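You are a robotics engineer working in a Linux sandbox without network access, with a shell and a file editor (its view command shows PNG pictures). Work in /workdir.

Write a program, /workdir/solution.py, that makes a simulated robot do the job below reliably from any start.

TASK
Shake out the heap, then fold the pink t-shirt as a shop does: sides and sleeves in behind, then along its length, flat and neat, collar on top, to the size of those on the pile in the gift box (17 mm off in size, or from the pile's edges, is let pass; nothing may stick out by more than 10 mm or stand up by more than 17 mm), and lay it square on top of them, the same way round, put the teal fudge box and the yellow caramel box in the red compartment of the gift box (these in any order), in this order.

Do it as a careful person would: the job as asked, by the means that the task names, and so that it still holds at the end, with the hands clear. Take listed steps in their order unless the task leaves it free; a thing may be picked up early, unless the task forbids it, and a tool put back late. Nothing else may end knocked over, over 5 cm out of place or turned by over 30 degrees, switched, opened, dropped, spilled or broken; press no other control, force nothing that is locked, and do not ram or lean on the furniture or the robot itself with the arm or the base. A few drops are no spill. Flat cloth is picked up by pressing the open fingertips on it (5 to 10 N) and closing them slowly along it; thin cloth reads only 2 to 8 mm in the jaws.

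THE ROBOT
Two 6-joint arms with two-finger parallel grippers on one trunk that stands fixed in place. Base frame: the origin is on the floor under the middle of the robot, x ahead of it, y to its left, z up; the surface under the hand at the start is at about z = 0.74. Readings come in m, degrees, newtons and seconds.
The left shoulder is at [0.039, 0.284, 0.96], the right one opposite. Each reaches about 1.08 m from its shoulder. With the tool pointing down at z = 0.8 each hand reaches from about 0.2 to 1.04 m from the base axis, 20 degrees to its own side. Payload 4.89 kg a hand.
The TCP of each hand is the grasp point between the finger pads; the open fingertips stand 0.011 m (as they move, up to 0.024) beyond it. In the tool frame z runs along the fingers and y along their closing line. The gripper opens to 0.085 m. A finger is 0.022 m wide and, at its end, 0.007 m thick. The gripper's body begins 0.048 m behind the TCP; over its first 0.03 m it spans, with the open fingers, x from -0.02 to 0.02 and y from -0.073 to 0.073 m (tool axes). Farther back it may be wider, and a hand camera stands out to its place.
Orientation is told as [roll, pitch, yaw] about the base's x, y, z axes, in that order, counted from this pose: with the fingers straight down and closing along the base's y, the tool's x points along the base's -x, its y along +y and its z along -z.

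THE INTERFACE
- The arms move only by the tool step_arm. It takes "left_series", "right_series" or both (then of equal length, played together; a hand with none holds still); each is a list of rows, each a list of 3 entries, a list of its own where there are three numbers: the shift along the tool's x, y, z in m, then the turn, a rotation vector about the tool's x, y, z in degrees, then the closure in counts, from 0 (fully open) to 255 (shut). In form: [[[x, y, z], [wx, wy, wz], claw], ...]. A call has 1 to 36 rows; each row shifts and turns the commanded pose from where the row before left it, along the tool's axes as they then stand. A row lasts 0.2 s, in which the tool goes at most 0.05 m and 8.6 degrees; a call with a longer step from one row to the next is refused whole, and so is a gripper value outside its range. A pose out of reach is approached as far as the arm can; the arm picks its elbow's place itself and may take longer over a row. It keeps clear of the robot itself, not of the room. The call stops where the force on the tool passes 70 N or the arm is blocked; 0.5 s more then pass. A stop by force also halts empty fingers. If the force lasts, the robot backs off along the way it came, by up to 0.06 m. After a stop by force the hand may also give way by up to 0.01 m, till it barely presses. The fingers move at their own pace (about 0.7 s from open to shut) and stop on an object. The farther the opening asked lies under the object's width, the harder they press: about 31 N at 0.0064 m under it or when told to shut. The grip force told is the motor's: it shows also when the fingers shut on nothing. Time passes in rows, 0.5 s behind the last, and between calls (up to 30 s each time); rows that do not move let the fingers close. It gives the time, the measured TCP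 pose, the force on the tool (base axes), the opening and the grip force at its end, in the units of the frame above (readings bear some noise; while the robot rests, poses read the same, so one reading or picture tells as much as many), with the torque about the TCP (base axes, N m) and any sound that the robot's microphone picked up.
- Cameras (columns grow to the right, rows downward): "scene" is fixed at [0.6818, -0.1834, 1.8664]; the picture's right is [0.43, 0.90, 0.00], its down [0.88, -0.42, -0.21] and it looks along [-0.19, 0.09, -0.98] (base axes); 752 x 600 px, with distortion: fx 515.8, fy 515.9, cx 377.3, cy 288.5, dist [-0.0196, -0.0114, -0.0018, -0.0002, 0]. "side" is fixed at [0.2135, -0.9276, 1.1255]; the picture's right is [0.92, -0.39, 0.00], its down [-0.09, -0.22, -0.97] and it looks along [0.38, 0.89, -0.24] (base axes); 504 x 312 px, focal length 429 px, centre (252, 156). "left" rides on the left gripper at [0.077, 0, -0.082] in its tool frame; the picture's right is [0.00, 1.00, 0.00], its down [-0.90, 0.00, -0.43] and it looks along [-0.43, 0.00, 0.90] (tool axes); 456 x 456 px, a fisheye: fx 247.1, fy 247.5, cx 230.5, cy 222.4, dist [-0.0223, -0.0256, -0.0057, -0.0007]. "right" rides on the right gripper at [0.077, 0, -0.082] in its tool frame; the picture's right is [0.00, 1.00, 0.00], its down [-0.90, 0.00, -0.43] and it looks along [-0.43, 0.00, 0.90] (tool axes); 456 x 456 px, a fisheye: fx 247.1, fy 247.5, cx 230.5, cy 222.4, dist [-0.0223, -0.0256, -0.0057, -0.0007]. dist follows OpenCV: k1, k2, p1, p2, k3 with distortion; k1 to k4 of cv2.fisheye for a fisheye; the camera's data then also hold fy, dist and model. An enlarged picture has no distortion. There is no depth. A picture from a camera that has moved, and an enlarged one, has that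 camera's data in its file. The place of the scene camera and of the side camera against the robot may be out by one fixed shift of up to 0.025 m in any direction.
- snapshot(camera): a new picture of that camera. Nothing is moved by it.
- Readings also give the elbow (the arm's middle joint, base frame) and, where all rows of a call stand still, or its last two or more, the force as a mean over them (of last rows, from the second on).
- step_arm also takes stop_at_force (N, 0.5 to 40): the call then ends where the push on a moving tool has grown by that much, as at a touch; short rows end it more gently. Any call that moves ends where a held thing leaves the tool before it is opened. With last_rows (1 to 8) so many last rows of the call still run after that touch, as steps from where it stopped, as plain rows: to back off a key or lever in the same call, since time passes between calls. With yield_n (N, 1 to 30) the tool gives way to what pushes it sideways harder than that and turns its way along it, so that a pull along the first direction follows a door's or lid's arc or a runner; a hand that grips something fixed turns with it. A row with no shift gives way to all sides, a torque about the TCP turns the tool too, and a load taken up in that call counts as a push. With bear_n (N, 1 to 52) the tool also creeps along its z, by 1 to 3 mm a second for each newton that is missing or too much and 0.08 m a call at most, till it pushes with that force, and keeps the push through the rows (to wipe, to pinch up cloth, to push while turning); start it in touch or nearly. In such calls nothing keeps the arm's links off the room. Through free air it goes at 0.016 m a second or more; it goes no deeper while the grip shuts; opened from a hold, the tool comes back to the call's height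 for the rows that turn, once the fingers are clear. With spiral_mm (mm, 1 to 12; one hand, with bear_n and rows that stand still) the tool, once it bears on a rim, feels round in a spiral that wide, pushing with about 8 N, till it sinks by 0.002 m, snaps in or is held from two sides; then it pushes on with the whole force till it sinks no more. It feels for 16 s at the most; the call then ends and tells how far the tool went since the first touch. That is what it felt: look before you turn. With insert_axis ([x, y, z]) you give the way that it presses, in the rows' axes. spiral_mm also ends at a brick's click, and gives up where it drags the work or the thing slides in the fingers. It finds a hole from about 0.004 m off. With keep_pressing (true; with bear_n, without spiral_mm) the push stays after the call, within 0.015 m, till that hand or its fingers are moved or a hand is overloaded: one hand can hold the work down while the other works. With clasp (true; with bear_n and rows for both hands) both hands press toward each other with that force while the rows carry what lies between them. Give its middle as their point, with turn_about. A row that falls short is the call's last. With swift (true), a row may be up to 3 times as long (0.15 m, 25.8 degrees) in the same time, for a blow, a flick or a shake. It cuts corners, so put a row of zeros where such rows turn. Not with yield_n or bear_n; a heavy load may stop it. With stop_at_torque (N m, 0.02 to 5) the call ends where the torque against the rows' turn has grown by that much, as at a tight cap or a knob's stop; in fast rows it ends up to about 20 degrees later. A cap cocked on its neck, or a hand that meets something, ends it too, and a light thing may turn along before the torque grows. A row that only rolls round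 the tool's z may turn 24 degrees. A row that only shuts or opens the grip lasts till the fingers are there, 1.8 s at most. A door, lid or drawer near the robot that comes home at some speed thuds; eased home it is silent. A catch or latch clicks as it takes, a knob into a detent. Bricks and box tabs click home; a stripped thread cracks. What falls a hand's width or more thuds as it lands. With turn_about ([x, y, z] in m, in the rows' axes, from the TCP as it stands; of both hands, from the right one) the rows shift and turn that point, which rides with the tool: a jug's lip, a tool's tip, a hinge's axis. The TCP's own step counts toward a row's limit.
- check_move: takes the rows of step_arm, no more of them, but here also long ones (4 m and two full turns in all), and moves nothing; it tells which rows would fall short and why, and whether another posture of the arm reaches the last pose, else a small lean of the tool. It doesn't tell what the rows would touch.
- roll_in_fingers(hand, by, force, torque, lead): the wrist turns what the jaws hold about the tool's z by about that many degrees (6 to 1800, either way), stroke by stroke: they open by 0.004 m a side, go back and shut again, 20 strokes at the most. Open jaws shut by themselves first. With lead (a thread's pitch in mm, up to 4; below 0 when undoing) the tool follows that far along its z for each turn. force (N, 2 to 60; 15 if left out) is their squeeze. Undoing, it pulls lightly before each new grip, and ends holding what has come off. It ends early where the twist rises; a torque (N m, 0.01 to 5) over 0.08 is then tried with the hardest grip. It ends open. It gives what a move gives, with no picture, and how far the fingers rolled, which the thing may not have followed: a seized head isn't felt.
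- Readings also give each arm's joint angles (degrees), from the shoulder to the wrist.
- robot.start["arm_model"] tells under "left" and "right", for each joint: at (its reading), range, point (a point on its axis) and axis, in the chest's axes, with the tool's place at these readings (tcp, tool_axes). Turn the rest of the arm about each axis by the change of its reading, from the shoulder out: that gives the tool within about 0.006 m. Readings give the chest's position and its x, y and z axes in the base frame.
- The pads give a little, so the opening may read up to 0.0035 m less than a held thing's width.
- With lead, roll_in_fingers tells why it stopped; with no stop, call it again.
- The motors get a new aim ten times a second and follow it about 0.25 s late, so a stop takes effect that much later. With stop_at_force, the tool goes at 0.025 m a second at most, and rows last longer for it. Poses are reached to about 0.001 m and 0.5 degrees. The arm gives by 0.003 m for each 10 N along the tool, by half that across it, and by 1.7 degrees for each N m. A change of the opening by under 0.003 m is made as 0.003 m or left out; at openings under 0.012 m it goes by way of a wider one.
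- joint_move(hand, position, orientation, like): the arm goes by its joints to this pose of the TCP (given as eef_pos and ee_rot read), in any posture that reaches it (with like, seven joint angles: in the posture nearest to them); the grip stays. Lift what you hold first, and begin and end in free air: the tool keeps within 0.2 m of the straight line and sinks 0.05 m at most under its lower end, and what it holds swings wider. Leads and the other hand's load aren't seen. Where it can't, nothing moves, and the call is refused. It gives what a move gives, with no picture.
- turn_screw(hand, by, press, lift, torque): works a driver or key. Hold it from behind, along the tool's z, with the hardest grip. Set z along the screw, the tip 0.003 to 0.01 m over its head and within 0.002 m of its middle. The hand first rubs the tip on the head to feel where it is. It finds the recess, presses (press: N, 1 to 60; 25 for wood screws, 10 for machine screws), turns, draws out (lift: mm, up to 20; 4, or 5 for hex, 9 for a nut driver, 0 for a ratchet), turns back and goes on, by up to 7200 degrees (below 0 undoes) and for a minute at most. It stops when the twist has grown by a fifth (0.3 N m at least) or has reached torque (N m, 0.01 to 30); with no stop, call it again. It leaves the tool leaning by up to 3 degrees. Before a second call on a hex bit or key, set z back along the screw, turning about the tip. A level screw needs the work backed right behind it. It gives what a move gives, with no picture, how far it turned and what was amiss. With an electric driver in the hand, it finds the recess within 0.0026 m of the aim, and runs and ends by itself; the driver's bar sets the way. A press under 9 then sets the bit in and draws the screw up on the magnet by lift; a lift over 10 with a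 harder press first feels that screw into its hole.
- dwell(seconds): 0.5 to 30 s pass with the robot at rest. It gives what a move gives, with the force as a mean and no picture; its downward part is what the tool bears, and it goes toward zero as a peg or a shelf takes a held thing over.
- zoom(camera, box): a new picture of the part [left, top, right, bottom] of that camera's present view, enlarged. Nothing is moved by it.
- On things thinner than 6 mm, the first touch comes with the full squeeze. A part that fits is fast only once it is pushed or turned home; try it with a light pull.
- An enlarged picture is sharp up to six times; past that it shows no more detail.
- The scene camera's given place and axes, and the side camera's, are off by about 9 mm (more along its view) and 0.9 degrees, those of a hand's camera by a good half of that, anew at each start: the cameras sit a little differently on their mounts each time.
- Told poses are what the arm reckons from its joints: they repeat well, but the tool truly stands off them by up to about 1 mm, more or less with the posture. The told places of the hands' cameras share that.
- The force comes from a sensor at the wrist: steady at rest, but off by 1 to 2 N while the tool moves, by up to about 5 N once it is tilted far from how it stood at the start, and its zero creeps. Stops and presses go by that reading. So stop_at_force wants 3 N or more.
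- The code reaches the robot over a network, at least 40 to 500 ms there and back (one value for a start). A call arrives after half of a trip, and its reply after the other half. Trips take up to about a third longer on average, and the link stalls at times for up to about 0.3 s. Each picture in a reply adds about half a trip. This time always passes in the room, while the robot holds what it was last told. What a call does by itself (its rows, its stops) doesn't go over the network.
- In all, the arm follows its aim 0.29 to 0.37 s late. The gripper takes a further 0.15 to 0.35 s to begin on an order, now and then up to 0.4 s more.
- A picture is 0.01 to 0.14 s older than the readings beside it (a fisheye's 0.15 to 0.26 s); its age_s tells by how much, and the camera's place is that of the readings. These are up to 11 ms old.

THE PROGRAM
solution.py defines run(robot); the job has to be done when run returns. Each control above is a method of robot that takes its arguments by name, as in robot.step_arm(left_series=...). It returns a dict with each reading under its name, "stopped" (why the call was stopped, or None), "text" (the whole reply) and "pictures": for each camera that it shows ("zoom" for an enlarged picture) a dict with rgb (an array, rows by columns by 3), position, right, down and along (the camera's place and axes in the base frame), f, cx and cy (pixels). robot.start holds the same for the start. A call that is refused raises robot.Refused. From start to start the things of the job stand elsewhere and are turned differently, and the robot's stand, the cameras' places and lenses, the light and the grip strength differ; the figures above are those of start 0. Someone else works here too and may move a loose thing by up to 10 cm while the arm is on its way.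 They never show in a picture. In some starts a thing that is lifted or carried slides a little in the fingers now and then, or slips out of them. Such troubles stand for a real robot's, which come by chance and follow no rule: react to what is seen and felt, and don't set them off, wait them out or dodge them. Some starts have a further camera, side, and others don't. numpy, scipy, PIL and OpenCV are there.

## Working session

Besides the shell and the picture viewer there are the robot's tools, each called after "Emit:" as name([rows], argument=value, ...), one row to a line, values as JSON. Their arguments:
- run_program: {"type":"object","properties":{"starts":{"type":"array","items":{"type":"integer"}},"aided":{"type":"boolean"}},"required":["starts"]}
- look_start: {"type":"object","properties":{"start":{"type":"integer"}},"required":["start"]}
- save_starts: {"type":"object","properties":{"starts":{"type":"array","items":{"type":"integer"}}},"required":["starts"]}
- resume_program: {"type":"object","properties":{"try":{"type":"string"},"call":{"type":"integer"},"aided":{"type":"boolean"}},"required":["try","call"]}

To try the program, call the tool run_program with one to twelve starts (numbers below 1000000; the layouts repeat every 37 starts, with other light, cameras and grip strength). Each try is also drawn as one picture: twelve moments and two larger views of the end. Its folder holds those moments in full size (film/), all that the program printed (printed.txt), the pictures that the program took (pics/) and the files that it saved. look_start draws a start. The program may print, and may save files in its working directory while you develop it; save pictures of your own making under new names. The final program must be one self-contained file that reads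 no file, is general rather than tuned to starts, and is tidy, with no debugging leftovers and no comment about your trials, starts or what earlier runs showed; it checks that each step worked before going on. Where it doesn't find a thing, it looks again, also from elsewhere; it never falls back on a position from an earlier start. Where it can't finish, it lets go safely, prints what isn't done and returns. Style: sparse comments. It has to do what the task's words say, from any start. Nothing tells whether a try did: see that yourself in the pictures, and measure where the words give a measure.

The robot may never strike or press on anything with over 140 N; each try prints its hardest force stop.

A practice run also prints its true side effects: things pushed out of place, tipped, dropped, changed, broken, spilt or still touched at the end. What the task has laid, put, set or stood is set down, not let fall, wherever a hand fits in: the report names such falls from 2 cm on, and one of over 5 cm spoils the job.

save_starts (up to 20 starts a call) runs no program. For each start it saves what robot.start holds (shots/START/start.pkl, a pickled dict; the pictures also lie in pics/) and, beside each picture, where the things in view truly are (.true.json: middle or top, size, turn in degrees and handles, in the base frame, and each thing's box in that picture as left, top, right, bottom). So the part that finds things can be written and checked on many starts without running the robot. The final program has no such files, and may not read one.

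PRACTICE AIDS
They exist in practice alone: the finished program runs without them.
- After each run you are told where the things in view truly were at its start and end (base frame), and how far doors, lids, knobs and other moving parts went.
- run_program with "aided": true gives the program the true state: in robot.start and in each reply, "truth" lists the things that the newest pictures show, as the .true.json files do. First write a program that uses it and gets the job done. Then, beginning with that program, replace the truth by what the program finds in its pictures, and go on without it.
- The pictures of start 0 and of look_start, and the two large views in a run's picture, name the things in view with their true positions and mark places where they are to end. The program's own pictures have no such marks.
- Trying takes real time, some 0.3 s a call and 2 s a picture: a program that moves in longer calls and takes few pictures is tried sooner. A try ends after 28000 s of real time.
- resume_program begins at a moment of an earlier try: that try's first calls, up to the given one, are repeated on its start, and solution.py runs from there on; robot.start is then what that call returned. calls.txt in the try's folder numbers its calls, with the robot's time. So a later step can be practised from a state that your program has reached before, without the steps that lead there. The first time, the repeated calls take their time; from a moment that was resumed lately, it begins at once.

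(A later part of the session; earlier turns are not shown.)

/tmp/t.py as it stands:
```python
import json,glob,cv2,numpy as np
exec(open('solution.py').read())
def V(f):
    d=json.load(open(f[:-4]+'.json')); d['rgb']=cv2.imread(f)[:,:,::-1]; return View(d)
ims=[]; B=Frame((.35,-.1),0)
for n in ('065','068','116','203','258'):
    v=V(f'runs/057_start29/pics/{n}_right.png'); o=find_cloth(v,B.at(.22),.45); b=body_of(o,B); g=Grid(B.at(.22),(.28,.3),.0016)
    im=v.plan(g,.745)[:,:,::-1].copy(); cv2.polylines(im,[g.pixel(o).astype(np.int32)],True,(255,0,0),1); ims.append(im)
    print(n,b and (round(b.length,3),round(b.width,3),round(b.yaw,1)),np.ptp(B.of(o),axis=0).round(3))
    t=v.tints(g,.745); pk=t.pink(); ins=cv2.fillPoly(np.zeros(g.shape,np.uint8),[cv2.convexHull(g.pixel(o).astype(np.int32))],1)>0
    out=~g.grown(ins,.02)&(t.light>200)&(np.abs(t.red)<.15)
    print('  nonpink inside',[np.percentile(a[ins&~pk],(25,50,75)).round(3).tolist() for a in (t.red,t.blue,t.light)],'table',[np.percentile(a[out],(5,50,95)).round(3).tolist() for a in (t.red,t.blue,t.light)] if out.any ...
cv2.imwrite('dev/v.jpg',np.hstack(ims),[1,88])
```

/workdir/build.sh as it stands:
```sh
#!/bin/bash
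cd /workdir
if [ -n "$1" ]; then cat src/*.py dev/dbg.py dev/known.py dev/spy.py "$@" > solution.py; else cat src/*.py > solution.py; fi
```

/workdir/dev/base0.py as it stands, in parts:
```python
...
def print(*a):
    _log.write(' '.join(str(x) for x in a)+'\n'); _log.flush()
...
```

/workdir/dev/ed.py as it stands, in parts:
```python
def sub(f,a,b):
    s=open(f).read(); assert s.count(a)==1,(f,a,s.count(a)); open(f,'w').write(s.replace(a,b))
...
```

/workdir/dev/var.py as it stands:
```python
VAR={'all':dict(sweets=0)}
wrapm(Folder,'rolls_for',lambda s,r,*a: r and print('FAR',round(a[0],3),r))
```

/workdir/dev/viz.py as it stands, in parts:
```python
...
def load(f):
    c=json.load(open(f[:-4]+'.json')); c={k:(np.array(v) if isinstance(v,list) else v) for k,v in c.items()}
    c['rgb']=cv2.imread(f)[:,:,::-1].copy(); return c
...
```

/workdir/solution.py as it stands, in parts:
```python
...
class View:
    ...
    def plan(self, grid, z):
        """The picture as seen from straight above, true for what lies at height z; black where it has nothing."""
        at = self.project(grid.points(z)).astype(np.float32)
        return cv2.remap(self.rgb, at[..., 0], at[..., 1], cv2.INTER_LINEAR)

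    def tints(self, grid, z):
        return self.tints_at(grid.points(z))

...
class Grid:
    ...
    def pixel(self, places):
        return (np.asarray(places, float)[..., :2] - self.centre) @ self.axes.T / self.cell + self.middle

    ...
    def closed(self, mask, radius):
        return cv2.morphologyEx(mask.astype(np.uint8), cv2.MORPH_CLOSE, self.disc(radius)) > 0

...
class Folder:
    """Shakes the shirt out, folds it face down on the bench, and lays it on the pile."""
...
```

```bash
cd /workdir; sed -n 1,40p src/30_finding.py; grep -rIl "12:35" runs/057* runs/*.txt 2>/dev/null | head; ls runs | tail -15; cat src/50_shirt.py | sed -n 1,110p
```

```text
def find_cloth(view, around, half, cell=0.001, z=TABLE + 0.005):
    """The outline of the pink shirt, or None."""
    grid = Grid(around, half, cell)
    tints = view.tints(grid, z)
    pink = grid.opened(tints.pink(), 0.004)
    sheen = grid.closed(pink, 0.015) & (tints.light > 190) & ((tints.red > 0.04) | (tints.light > 252))
    blobs = grid.blobs(pink | grid.opened(pink | sheen, 0.004), 0.008)
    return grid.outline(blobs[0]) if blobs else None


def print_area(view, outline, z):
    """How much of the red print on the shirt's front shows within an outline."""
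    grid = Grid(outline.mean(0), 0.35, 0.002)
    inside = cv2.fillPoly(np.zeros(grid.shape, np.uint8), [grid.pixel(outline).astype(np.int32)], 1)
    return (grid.opened(view.tints(grid, z).scarlet(), 0.006) & (inside > 0)).sum() * grid.cell ** 2


def find_pile(view, around, half, cell=0.001):
    """The outline of the pile's top shirt: a pale rectangle round a red print."""
    grid = Grid(around, half, cell)
    tints = view.tints(grid, PILE_TOP)
    pale = grid.opened(tints.pale(), 0.004)
    for top in grid.blobs(pale, 0.025, 0.055):
        pile = rectangle(grid.outline(top), 0.0)
        printed = (top & tints.scarlet()).sum() * cell ** 2 > 0.001
        if printed and top.sum() * cell ** 2 > 0.85 * pile.length * pile.width and pile.length < 1.5 * pile.width:
            return grid.outline(top)
    return None


def find_compartment(view, pile):
    """The long red floor beside the pile, heading to the pile's left."""
    grid = Grid(pile.origin, 0.3, 0.001)
    for blob in grid.blobs(grid.opened(view.tints(grid, BOX_FLOOR + 0.012).scarlet(), 0.004), 0.006, 0.025):
        floor = rectangle(grid.outline(blob), pile.yaw + 90)
        if floor.length > 3 * floor.width and floor.length > 0.8 * pile.width:
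            return floor
    return None
055_start461
055_start463
056_start270
057_start20
057_start21
057_start22
057_start23
057_start24
057_start25
057_start26
057_start27
057_start28
057_start29
057_start30
057_start31


class Folder:
    """Shakes the shirt out, folds it face down on the bench, and lays it on the pile."""

    TRIES = 30
    CUFF_SCORE = -5.0
    FOLD_OPENING = 0.03
    HALF_SPAN = 0.064

    def __init__(self, site):
        self.site, self.arms, self.eyes, self.bench = site, site.arms, site.eyes, site.bench
        self.middle = site.heap
        self.next_cuff, self.has_cuff = None, False
        self.tries_left, self.misses = self.TRIES, 0
        self.corner_ways = cycle((0, 125, -20, 90, 20, 55, -90))
        # A shirt spreads more when it is laid at the end of the arms' reach, so it is folded narrower then.
        self.width = site.pile.width - (0.009 if self.rolls_for(0.135, 30) else 0.018)

    @property
    def leeway(self):
        """What the checks let pass besides: nothing at first, and a little more each time the shirt is folded anew."""
        return 0.0002 * (self.TRIES - self.tries_left)

    def work(self):
        steps = (self.take_up, self.shake_out, self.smooth, self.fold_left, self.fold_right,
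                 self.fold_length, self.lay_on_pile, self.flatten, self.check_pile)
        while True:
            try:
                for step in steps:
                    self.repeat_if_missed(step)
                return
            except Setback as setback:
                self.put_down()
                self.tries_left -= 1
                if not self.tries_left:
                    raise
                print(f"Shaking the shirt out again: {setback}.")

    def repeat_if_missed(self, step):
        for misses in range(3):
            self.misses = misses
            try:
                return step()
            except Missed as missed:
                why = str(missed)
        raise Setback(why)

    def holding(self, hands):
        return all(self.arms.claw[h] == SHUT and self.arms.opening(h) > 0.0008 for h in hands)

    def pinch(self, grips, opening=0.04, force=7.0, z=TABLE + 0.003, high=0.08):
        """Presses the open fingertips on the cloth and shuts them; a grip is a place, a yaw and a lean."""
        arms = self.arms

        def above(height):
            return {h: arms.tips_at(h, place, z + height, yaw, lean, opening).after(Pose(claw=claw_for(opening)))
                    for h, (place, yaw, lean) in grips.items()}

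        arms.travel(above(high))
        arms.go(in_step([above(0.03), above(0.008), above(0.0)]))
        if any(norm(arms.tips(h)[:2] - grips[h][0]) > 0.012 or arms.tips(h)[2] > z + 0.04 for h in grips):
            self.let_go(grips)
            raise Missed("a hand didn't get to the cloth")
        arms.work_claws(grips, [claw_for(opening)] * 3 * self.misses + [SHUT], bear_n=force)
        if not self.holding(grips):
            self.let_go(grips)
            raise Missed("the fingers closed on nothing")

    def carry(self, stages, **options):
        done = self.arms.go(in_step(stages), **options)
        if not self.holding(stages[0]):
            raise Setback("the shirt slipped")
        if not done and "stop_at_force" not in options:
            raise Setback("an arm was stopped")

    def let_go(self, hands, opening=0.04, wipe=(0.0, 0.0)):
        """Opens the fingers and draws them off; with wipe, they first brush the pinched edge down that way."""
        arms, ways = self.arms, {}
        arms.work_claws(hands, [claw_for(opening)])
        for h in hands:
            here = arms.pose(h)
            ends = [here.p + share * np.append(wipe, 0.0) for share in (1, 0.75, 0.5, 0.25)]
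            p = next((end for end in ends if norm(arms.reaching(h, end, here.lean)) < 45), here.p)
            back = p - 0.03 * arms.axes(h)[:, 2]
            ways[h] = [Pose(p), Pose(back), Pose(back + 0.045 * UP)]
        arms.go(ways)

    def put_down(self):
        """Lays whatever the hands still hold out on the bench."""
        arms, at = self.arms, self.site.at
        hands = [h for h in HANDS if arms.claw[h] == SHUT]
        held = [h for h in hands if self.holding([h])]
        if any(arms.position(h)[2] > TABLE + 0.08 or not self.site.on_bench(arms.position(h)) for h in held):
            lifted = {h: Pose(np.append(arms.position(h)[:2], TABLE + 0.5)) for h in held}
            if len(held) == 2:
                half = norm(arms.position("left") - arms.position("right")) / 2
                arms.go(in_step([lifted] + [{h: Pose(at(u, side * half, height)) for h, side in zip(HANDS, (1, -1))}
                                            for u, height in ((0.35, 0.45), (0.1, 0.04))]))
            else:
                (hand, other), side = (HANDS, 1) if held == ["left"] else (HANDS[::-1], -1)
                arms.travel({other: arms.parked(other).after(Pose(claw=0))})
                top = at(0.22, -0.1 * side, 0.58)
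                arms.go({hand: [lifted[hand], Pose(top, None, (0, 0))]})
                arms.go({hand: [Pose(top - 0.1 * UP), Pose(top)] * 3 + [Pose()]}, step=0.101)
                arms.go({hand: Pose(at(0.22, 0.2 * side, 0.04))})
                hands = held
            self.middle = self.bench.at(0.22)
        if hands:
            self.let_go(hands)
```

```bash
cd /workdir; cp -r src old/src_058pre; ./build.sh; cp solution.py /tmp/sol_old.py
cat > /tmp/e.py <<'E'
exec(open('dev/ed.py').read())
sub('src/30_finding.py',"""    sheen = grid.closed(pink, 0.015) & (tints.light > 190) & ((tints.red > 0.04) | (tints.light > 252))
""","""    sheen = grid.closed(pink, 0.015) & (tints.light > 190) & ((tints.red > 0.04) | (tints.light > 252))
    sheen |= grid.closed(pink, 0.06) & (tints.light >= 250) & (tints.blue > 0.042) & (tints.red > -0.035)
""")
E
cat dev/ed.py; timeout 60 python3 /tmp/t.py; grep -n "def find_cloth" -A14 src/30_finding.py
```

```text
def sub(f,a,b):
    s=open(f).read(); assert s.count(a)==1,(f,a,s.count(a)); open(f,'w').write(s.replace(a,b))
def between(f,a,b,new):
    s=open(f).read(); i=s.index(a); j=s.index(b,i) if b else len(s); open(f,'w').write(s[:i]+new+s[j:])
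065 (np.float64(0.408), np.float64(0.291), np.float64(7.8)) [0.42  0.439]
  nonpink inside [[-0.012, 0.004, 0.023], [0.044, 0.07, 0.075], [252.536, 254.259, 254.769]] table [[-0.081, -0.015, 0.002], [-0.009, 0.015, 0.035], [206.921, 239.313, 254.896]]
068 (np.float64(0.422), np.float64(0.317), np.float64(-1.3)) [0.423 0.44 ]
  nonpink inside [[-0.003, 0.01, 0.036], [0.001, 0.024, 0.056], [218.721, 226.997, 254.22]] table [[-0.072, -0.012, 0.001], [-0.018, 0.006, 0.029], [204.245, 229.142, 254.803]]
116 (np.float64(0.296), np.float64(0.305), np.float64(-2.8)) [0.309 0.436]
  nonpink inside [[-0.008, 0.004, 0.027], [0.014, 0.029, 0.058], [230.4, 244.254, 254.586]] table [[-0.077, -0.01, 0.004], [-0.024, 0.002, 0.026], [206.635, 240.797, 254.861]]
203 (np.float64(0.428), np.float64(0.314), np.float64(-1.2)) [0.437 0.422]
  nonpink inside [[0.002, 0.022, 0.039], [0.013, 0.053, 0.069], [229.888, 253.297, 254.667]] table [[-0.079, -0.012, 0.003], [-0.017, 0.006, 0.027], [206.052, 232.155, 254.832]]
258 (np.float64(0.396), np.float64(0.319), np.float64(5.2)) [0.406 0.389]
  nonpink inside [[-0.027, 0.001, 0.021], [0.047, 0.068, 0.074], [253.199, 254.367, 254.801]] table [[-0.08, -0.015, 0.003], [-0.01, 0.011, 0.035], [206.77, 248.128, 254.935]]
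3:def find_cloth(view, around, half, cell=0.001, z=TABLE + 0.005):
4-    """The outline of the pink shirt, or None."""
5-    grid = Grid(around, half, cell)
6-    tints = view.tints(grid, z)
7-    pink = grid.opened(tints.pink(), 0.004)
8-    sheen = grid.closed(pink, 0.015) & (tints.light > 190) & ((tints.red > 0.04) | (tints.light > 252))
9-    blobs = grid.blobs(pink | grid.opened(pink | sheen, 0.004), 0.008)
10-    return grid.outline(blobs[0]) if blobs else None
11-
12-
13-def print_area(view, outline, z):
14-    """How much of the red print on the shirt's front shows within an outline."""
15-    grid = Grid(outline.mean(0), 0.35, 0.002)
16-    inside = cv2.fillPoly(np.zeros(grid.shape, np.uint8), [grid.pixel(outline).astype(np.int32)], 1)
17-    return (grid.opened(view.tints(grid, z).scarlet(), 0.006) & (inside > 0)).sum() * grid.cell ** 2
```

```bash
cd /workdir; python3 /tmp/e.py; ./build.sh; grep -n "find_cloth(" src/*.py; timeout 60 python3 /tmp/t.py | grep -v nonpink
cat > /tmp/cmp.py <<'E'
import json,glob,cv2,numpy as np,random,time,os
A={};B={}
exec(open('/tmp/sol_old.py').read(),A); exec(open('solution.py').read(),B)
random.seed(1); t0=time.time()
fs=[]
for s in range(20,28): 
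    f=sorted(glob.glob(f'runs/057_start{s}/pics/*_right.png')); fs+=random.sample(f,min(len(f),12))
random.shuffle(fs); n=0
for f in fs:
    if time.time()-t0>35: break
    d=json.load(open(f[:-4]+'.json')); d['rgb']=cv2.imread(f)[:,:,::-1]
    p=np.array(d['position']); a=np.array(d['along']); c=(p+a*(0.745-p[2])/a[2])[:2]
    o=[M['find_cloth'](M['View'](d),c,.35,0.002) for M in (A,B)]; n+=1
    if o[0] is None or o[1] is None: continue
    ar=[cv2.contourArea(x.astype(np.float32)*1000) for x in o]
    if abs(ar[0]-ar[1])>60: print(f,ar)
print(n)
E
timeout 80 python3 /tmp/cmp.py
```

```text
src/30_finding.py:3:def find_cloth(view, around, half, cell=0.001, z=TABLE + 0.005):
src/40_site.py:78:            cloth = first_found(find_cloth(view, *self.WHOLE_TABLE) for view in views[::-1])
src/50_shirt.py:120:            outline = find_cloth(view, self.middle, 0.45, z=z)
src/50_shirt.py:122:                outline = self.eyes.search(lambda seen: find_cloth(seen, *Site.WHOLE_TABLE), "the shirt")
src/50_shirt.py:132:        sightings = [(view, find_cloth(view, self.middle, 0.3, z=z)) for view in views]
src/50_shirt.py:141:            outline, expected = find_cloth(view, cuff.at(-0.08), 0.35, z=z), cuff
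src/50_shirt.py:217:        outline = find_cloth(view, self.middle, 0.4, z=TABLE + 0.01)
src/50_shirt.py:469:        pile, outline = self.site.pile, find_cloth(view, self.site.pile.origin, 0.3, z=z)
065 (np.float64(0.409), np.float64(0.32), np.float64(-0.5)) [0.42  0.439]
068 (np.float64(0.421), np.float64(0.317), np.float64(-1.3)) [0.423 0.44 ]
116 (np.float64(0.3), np.float64(0.305), np.float64(-2.9)) [0.309 0.436]
203 (np.float64(0.428), np.float64(0.314), np.float64(-1.2)) [0.437 0.422]
258 (np.float64(0.396), np.float64(0.319), np.float64(5.2)) [0.406 0.389]
runs/057_start26/pics/195_right.png [73710.00355529762, 75584.00299072196]
runs/057_start26/pics/536_right.png [55498.001052855514, 58094.0007934561]
96
```

View /workdir/dev/v.jpg

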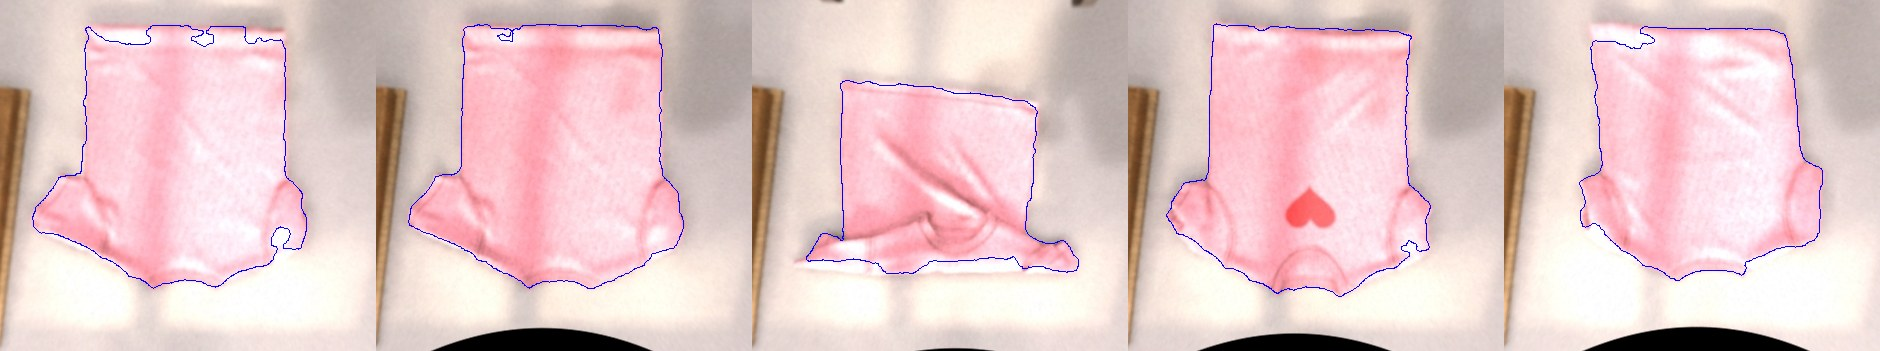

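```bash
cd /workdir; cat > /tmp/cmp2.py <<'E'
import json,glob,cv2,numpy as np
A={};B={}
exec(open('/tmp/sol_old.py').read(),A); exec(open('solution.py').read(),B)
ims=[]
for f in ('runs/057_start26/pics/195_right.png','runs/057_start26/pics/536_right.png'):
    d=json.load(open(f[:-4]+'.json')); d['rgb']=cv2.imread(f)[:,:,::-1]
    p=np.array(d['position']); a=np.array(d['along']); c=(p+a*(0.745-p[2])/a[2])[:2]
    g=A['Grid'](c,.35,.0015); im=A['View'](d).plan(g,.745)[:,:,::-1].copy()
    for M,col in ((B,(255,0,0)),(A,(0,160,0))):
        o=M['find_cloth'](M['View'](d),c,.35,0.002); cv2.polylines(im,[g.pixel(o).astype(np.int32)],True,col,1)
    ims.append(im)
cv2.imwrite('dev/v2.jpg',np.hstack(ims))
E
python3 /tmp/cmp2.py; cat dev/dry.py | head -40
```

```text
"""dry run of solution.py with a kinematic robot and made-up outlines"""
import sys,os,numpy as np
sys.path.insert(0,'/workdir/dev')
from fake import Fake,FLAT,STRIP,sym,poly
os.makedirs('/tmp/fk',exist_ok=True); os.chdir('/tmp/fk')
for i in sys.argv[1:]:
    g={}; exec(open('/workdir/solution.py').read(),g); R=Fake(int(i)); R.start.setdefault('truth',[])
    T={t['name']:t for t in R.start['truth']}; Frame=g['Frame']; P=T.get('folded white t-shirt')
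    import json,glob
    for f in glob.glob(f'/workdir/shots/{i}/pics/*.true.json'):
        for t in json.load(open(f))['things']: T.setdefault(t['name'],t)
    if i=='10': T['folded white t-shirt']=dict(name='folded white t-shirt',centre=[0.969,0.176,0.783],yaw=-131.0)
    if i=='2': T['folded white t-shirt']=dict(name='folded white t-shirt',centre=[1.045,0.103,0.783],yaw=-131.0)
    R.start['truth']=list(T.values()); P=T['folded white t-shirt']; pile=Frame(P['centre'],P['yaw']+90,.229,.189); comp=Frame(pile.at(-.163),P['yaw']+180,.242,.056)
    g['find_box']=lambda *a:(pile,comp); g['refind_compartment']=lambda *a: comp; g['find_table_edge']=lambda *a: None; g['shift_between']=lambda *a: None
    def who():
        f=sys._getframe(); n=[]
        while f: n.append(f.f_code.co_name); f=f.f_back
        return n
    def cloth(view,around,*a,**k):
        n=who(); S=g['G'].site
        if S is None or 'take_up' in n: return poly([(.1,.1),(.1,-.1),(-.1,-.1),(-.1,.1)])+T['pink t-shirt']['centre'][:2]
        B=S.bench
        if 'check_pile' in n: q=STRIP*(.53,1)*(-1,1)-(.113,0); B=pile
        elif 'take_far_end' in n: q=poly([(.2,-.3),(.3,0),(.3,.17),(.15,0)])
        elif 'shake_out' in n or 'smooth' in n: q=FLAT+(0.4,0)
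        elif 'fold_left' in n: q=FLAT+(S.hem_line+.02,0)
        elif 'fold_right' in n: q=FLAT+(S.hem_line+.02,0); q[:,1]=np.minimum(q[:,1],.092)
        elif 'fold_length' in n: q=STRIP*(1,.95)+(S.hem_line+.02,0)
        else: q=STRIP*(.53,1)+(.24,0)
        return B.at(q[:,:1],q[:,1:])
    g['find_cloth']=cloth; g['print_area']=lambda *a: 0.004 if 'check_pile' in who() else 0.0
    g['Packer'].pack=lambda *a: None; g['top_of_cloth']=lambda *a: 0.82
    g['run'](R); t=open('log.txt').read()
    print(i,'calls',g['G'].robot.n,'t',round(R.t),[l for l in t.split('\n') if l.startswith(('SETB','  gap','GRIPS ('))][:6],t.split('STEP ')[-1].split('\n')[0])
```

View /workdir/dev/v2.jpg

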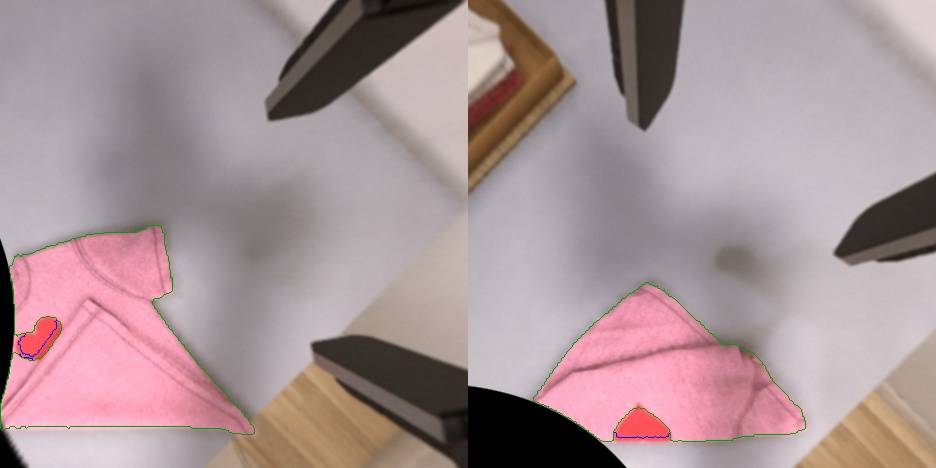

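```bash
cd /workdir; ls runs | sed 's/.*start//' | sort -n | uniq | tr '\n' ' '; echo
./build.sh dev/end.py dev/var.py && timeout 100 python3 dev/dry.py 2 10 15 7 2>&1 | tail -12
./build.sh; cp solution.py old/solution_058_clean.py
cat > dev/guard.py <<'E'


import time as _time
_plain_run, _plain_take_up = run, Folder.take_up


class _Late(BaseException):
    pass


def run(robot):
    t0 = _time.time()

    class Guarded:
        def __getattr__(self, name):
            if _time.time() - t0 > 2550:
                raise _Late("hard")
            return getattr(robot, name)

    def take_up(self):
        if _time.time() - t0 > 1400:
            raise _Late("soft")
        return _plain_take_up(self)

    Folder.take_up = take_up
    try:
        _plain_run(Guarded())
    except _Late as late:
        print("CUT OFF by the test's wall-clock guard:", late)
    print("wall", round(_time.time() - t0))
E
cat src/*.py dev/guard.py > solution.py; grep -n "robot\b" src/*.py | head -30; python3 -c "
exec(open('solution.py').read()); print('ok')"
```

```text
0 1 2 3 4 5 6 7 8 9 10 11 12 13 14 15 16 17 18 19 20 21 22 23 24 25 26 27 28 29 30 31 39 40 42 43 44 45 47 51 52 53 54 55 76 77 79 80 81 82 84 88 89 90 91 92 111 112 113 114 115 117 120 122 123 124 128 130 150 153 155 156 158 162 163 164 166 187 195 200 222 223 224 225 227 230 232 234 237 261 263 265 266 268 269 270 272 274 275 277 298 306 311 335 337 339 340 342 343 344 346 348 349 351 372 409 444 445 446 447 449 452 454 456 458 459 461 463 
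src/10_motion.py:113:    def __init__(self, robot):
src/10_motion.py:114:        self.robot = robot
src/10_motion.py:115:        self.now = robot.start
src/10_motion.py:262:                self.now = self.robot.step_arm(**{h + "_series": rows for h, rows in part.items()}, **options)
src/10_motion.py:263:            except self.robot.Refused:
src/40_site.py:14:        view = View(self.arms.robot.snapshot(camera=hand)["pictures"][hand])
src/50_shirt.py:246:        """Shakes the stretched shirt and lays it down, hem away from the robot; gives where the left hand let go."""
src/70_run.py:3:def run(robot):
src/70_run.py:4:    arms = Arms(robot)
ok
```

```bash
cd /workdir; cat > /tmp/tm.py <<'E'
import json,cv2,numpy as np,time
for s in ('/tmp/sol_old.py','old/solution_058_clean.py'):
    A={}; exec(open(s).read(),A)
    f='runs/057_start29/pics/065_right.png'; d=json.load(open(f[:-4]+'.json')); d['rgb']=cv2.imread(f)[:,:,::-1]
    t=time.time(); A['find_cloth'](A['View'](d),(.57,-.1),.45); print(s,round(time.time()-t,2))
E
python3 /tmp/tm.py
./build.sh dev/end.py dev/var.py; timeout 40 python3 -u dev/dry.py 2 2>&1 | head -12; tail -8 /tmp/fk/log.txt; ./build.sh
```

```text
/tmp/sol_old.py 0.43
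old/solution_058_clean.py 0.79
Shaking the shirt out again: it doesn't lie flat.
Shaking the shirt out again: it doesn't lie flat.
Shaking the shirt out again: it doesn't lie flat.
Shaking the shirt out again: it doesn't lie flat.
Shaking the shirt out again: it doesn't lie flat.
Shaking the shirt out again: it doesn't lie flat.
Shaking the shirt out again: it doesn't lie flat.
Shaking the shirt out again: it doesn't lie flat.
     right [0.6307, -0.2524, 0.776] [-0.0, -33.0, -1.0] [0.0, 0.0, 0.0] 0.004 0.0
[495] step_arm n=1 {} wall 39 t=1065.8
     left [0.8887, -0.204, 0.7734] [-0.0, -40.0, -46.0] [0.0, 0.0, 0.0] 0.0351 0.0
     right [0.6307, -0.2524, 0.776] [0.0, -33.0, -1.0] [0.0, 0.0, 0.0] 0.0351 0.0
[496] step_arm n=3 {} wall 39 t=1067.4
     left [0.8749, -0.2151, 0.8414] [0.0, -40.0, -46.0] [0.0, 0.0, 0.0] 0.0351 0.0
     right [0.6139, -0.2771, 0.8462] [-0.0, -33.0, -1.0] [0.0, 0.0, 0.0] 0.0351 0.0
STEP fold_right call 496
```

```bash
cd /workdir; sed -n 210,232p src/50_shirt.py; sed -n 280,332p src/50_shirt.py; grep -n "FLAT\s*=\|STRIP\s*=" dev/fake.py; grep -n "def body_of" -A32 src/30_finding.py; grep "STEP\|SETB" /tmp/fk/log.txt | head -12
```

```text
        self.carry([{"right": Pose(at(*place))} for place in
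                    ((u, 0.16, 0.6), (u - 0.01, 0.13, 0.48), (u - 0.06, -0.25, 0.08), (u - 0.06, -0.31, 0.05))])

    def see_laid(self):
        """The left hand's picture and outline of the shirt, while the right still holds it."""
        place = self.middle + 0.14 * self.bench.left - 0.04 * self.bench.along
        view = self.eyes.look("left", place, 0.4, self.bench.yaw)
        outline = find_cloth(view, self.middle, 0.4, z=TABLE + 0.01)
        if outline is None:
            raise Setback("the shirt isn't where it was laid")
        return view, outline

    def take_second_cuff(self, view, outline, doubt=0.0, tried=np.inf):
        """Takes a cuff far from the right hand in the left, if one shows elsewhere than at a place already tried."""
        arms, held = self.arms, self.arms.position("right")[:2]
        score, cuff, _ = find_cuff(view, outline, TABLE + 0.01, lambda p: norm(p - held) > 0.38 and norm(p - tried) > 0.1)
        if score < self.CUFF_SCORE - doubt:
            return False
        top = np.sign(cuff.left @ (cuff.origin - held))
        self.pinch({"left": (cuff.at(-0.008, 0.012 * top), arms.yaw_for("left", cuff.origin, cuff.yaw + 180), (0, 0))})
        return True

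    def take_far_end(self):
        self.next_cuff = None if width < 0.2 else self.bench.left if face_up else -self.bench.left
        if face_up:
            raise Setback("it lies face up")
        body = body_of(outline, self.bench)
        if body is None or abs(body.length - SHIRT_LENGTH) > 0.025 or abs(body.width - width) > 0.025:
            raise Setback("it doesn't lie flat")
        return body, outline

    def fold_left(self):
        self.eyes.true_height("right", self.middle, TABLE + 0.004, 0.3, self.bench.yaw, self.left_aside())
        body, outline = self.see_body(0.32)
        if lopsided(outline, body) > 0.02 + 8 * self.leeway:
            raise Setback("a shoulder is rolled up")
        self.fold_side(body, outline, 1)

    def fold_right(self):
        self.fold_side(*self.see_body(0.147 + self.width / 2), -1)

    def fold_side(self, body, outline, side):
        """Lays a side and its sleeve over the back, a little past the pile's width, since the ends spread when they hang."""
        out = side * body.left
        hem_hand, cuff_hand = HANDS[::side]
        u, v = body.of(outline).T

        def arc(place, extra, steep, land):
            width, level = self.width + extra, np.clip(body.of(place)[0], -0.3, -0.05)
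            line = width / 2 if side > 0 else width - v[np.abs(u - level) < 0.02].max()
            reach, t = (place - body.origin) @ out - line, np.linspace(0, 1, 9)[:, None]
            radius = reach - self.FOLD_OPENING / 2 * np.minimum(1, 3 * t)
            return np.c_[place + (radius * np.cos(np.pi * t) - reach) * out,
                         TABLE + steep * radius * np.sin(np.pi * t) + 0.004 + (land - 0.004) * t]

        corner, cuff = farthest(outline, body.along + out), farthest(outline, out)
        insets = sorted(product((0.022, 0.04, 0.06, 0.08), (0.02, 0.04, 0.06)), key=sum)
        self.fold_over(({hem_hand: arc(corner - 0.011 * out - from_hem * body.along, -0.039, 1.0, 0.008),
                         cuff_hand: arc(cuff - from_cuff * out, 0.0, 0.8, 0.01 if side > 0 else 0.02)},
                        body.yaw, (0, 15, -15, 30, -30, 45, -45)) for from_hem, from_cuff in insets)
        self.let_go(HANDS, 0.035, -0.025 * out)
        self.middle = self.middle - 0.07 * out

    def fold_length(self):
        """Lays the hem's half over the collar's, with both hands turned alike so that they gather as much cloth."""
        outline = self.see_body(self.width - 0.022, TABLE + 0.008)[1]
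        strip = squared(outline, self.bench)
        if sticking_out(outline, strip) > 0.014 + 4 * self.leeway:
            raise Setback("something sticks out of the folded sides")
        crease, t = self.site.pile.length + 0.007 - strip.length / 2, np.linspace(0, 1, 9)[:, None]

        def arc(inset, v):
            radius = strip.length / 2 - inset - crease - 0.015 * np.minimum(1, 2 * t)
            return np.c_[strip.at(crease + radius * np.cos(np.pi * t), v), TABLE + 0.004 + 0.02 * t + 0.8 * radius * np.sin(np.pi * t)]

        self.fold_over(({"left": arc(inset, 0.044), "right": arc(inset, -0.044)}, strip.yaw, (turn,))
32:FLAT=sym([(0,0.155),(-0.245,0.155),(-0.25,0.2),(-0.315,0.245),(-0.375,0.13),(-0.425,0.055),(-0.41,0.001)])
33:STRIP=sym([(0,0.092),(-0.395,0.092),(-0.425,0.055),(-0.41,0.001)])
166:def body_of(outline, frame):
167-    """A frame at the middle of the hem, heading away from the collar, with the size of the shirt's body; or None."""
168-    left, right = hem_corners(outline, frame)
169-    shirt = Frame((left + right) / 2, bearing(left - right) - 90)
170-    u, v = shirt.of(outline).T
171-    edges = [(u < -0.05) & (u > -0.2) & (side * v > 0.04) for side in (1, -1)]
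172-    if min(edge.sum() for edge in edges) < 60:
173-        return None
174-    fits = [np.polyfit(u[edge], v[edge], 1) for edge in edges]
175-    slope, offset = np.mean(fits, 0)
176-    width = np.polyval(fits[0] - fits[1], -0.13)
177-    shirt = Frame(shirt.at(0, offset), shirt.yaw + np.degrees(np.arctan(slope)))
178-    u, v = shirt.of(outline).T
179-    hem = u[(np.abs(v) < 0.35 * width) & (u > -0.1)]
180-    return Frame(shirt.at(np.median(hem)), shirt.yaw, np.median(hem) - u.min(), width) if len(hem) else None
181-
182-
183-def long_sides(outline, frame):
184-    """Where a folded shirt's left and right sides mostly run."""
185-    u, v = frame.of(outline).T
186-    return [np.median(v[(side * v > 0.3 * frame.width) & (np.abs(u) < 0.4 * frame.length)]) for side in (1, -1)]
187-
188-
189-def top_of_cloth(view, pile):
190-    """How high the shirt on the pile stands, in a picture from its side; None where its top doesn't show."""
191-    z, u = np.mgrid[PILE_TOP + 0.01:PILE_TOP + 0.1:0.001, -0.16:0.16:0.001]
192-    pink = ndimage.binary_opening(view.tints_at(np.dstack([pile.at(u[..., None]), z])).pink(), np.ones((3, 5)))
193-    labels = ndimage.label(pink)[0]
194-    shirt = pink & (labels == 1 + np.argmax(np.bincount(labels.ravel(), minlength=2)[1:]))
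195-    return z[shirt].max() if shirt.any() and not shirt[-1].any() else None
196-
197-
198-def sticking_out(outline, frame):
STEP take_up call 15
STEP shake_by_one_hand call 19
STEP take_second_cuff call 23
STEP shake_by_both_hands call 26
STEP smooth call 36
STEP fold_left call 44
STEP fold_right call 56
STEP fold_length call 64
SETBACK Setback it doesn't lie flat
STEP put_down call 66
STEP take_up call 66
STEP shake_by_one_hand call 74
```

```bash
cd /workdir; sed -i "s/q=STRIP\*(1,.95)+/q=STRIP*(1,(sys._getframe(1).f_locals.get('self',None) and getattr(sys._getframe(1).f_locals['self'],'width',.18)-.018 or .162)\/.184)+/" dev/dry.py
./build.sh dev/end.py dev/var.py; (timeout 40 python3 -u dev/dry.py 2 2>&1 | head -5) & (timeout 40 python3 -u dev/dry.py 15 2>&1 | head -5); wait
cat src/*.py dev/guard.py > solution.py; python3 -c "
exec(open('solution.py').read()); print('ok')"; tail -5 solution.py
```

```text
FAR 0.005 [15, 35]
2 calls 95 t 202 [] check_pile call 90
FAR 0.095 [-15, 30]
15 calls 94 t 198 [] check_pile call 89
ok
    try:
        _plain_run(Guarded())
    except _Late as late:
        print("CUT OFF by the test's wall-clock guard:", late)
    print("wall", round(_time.time() - t0))
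```

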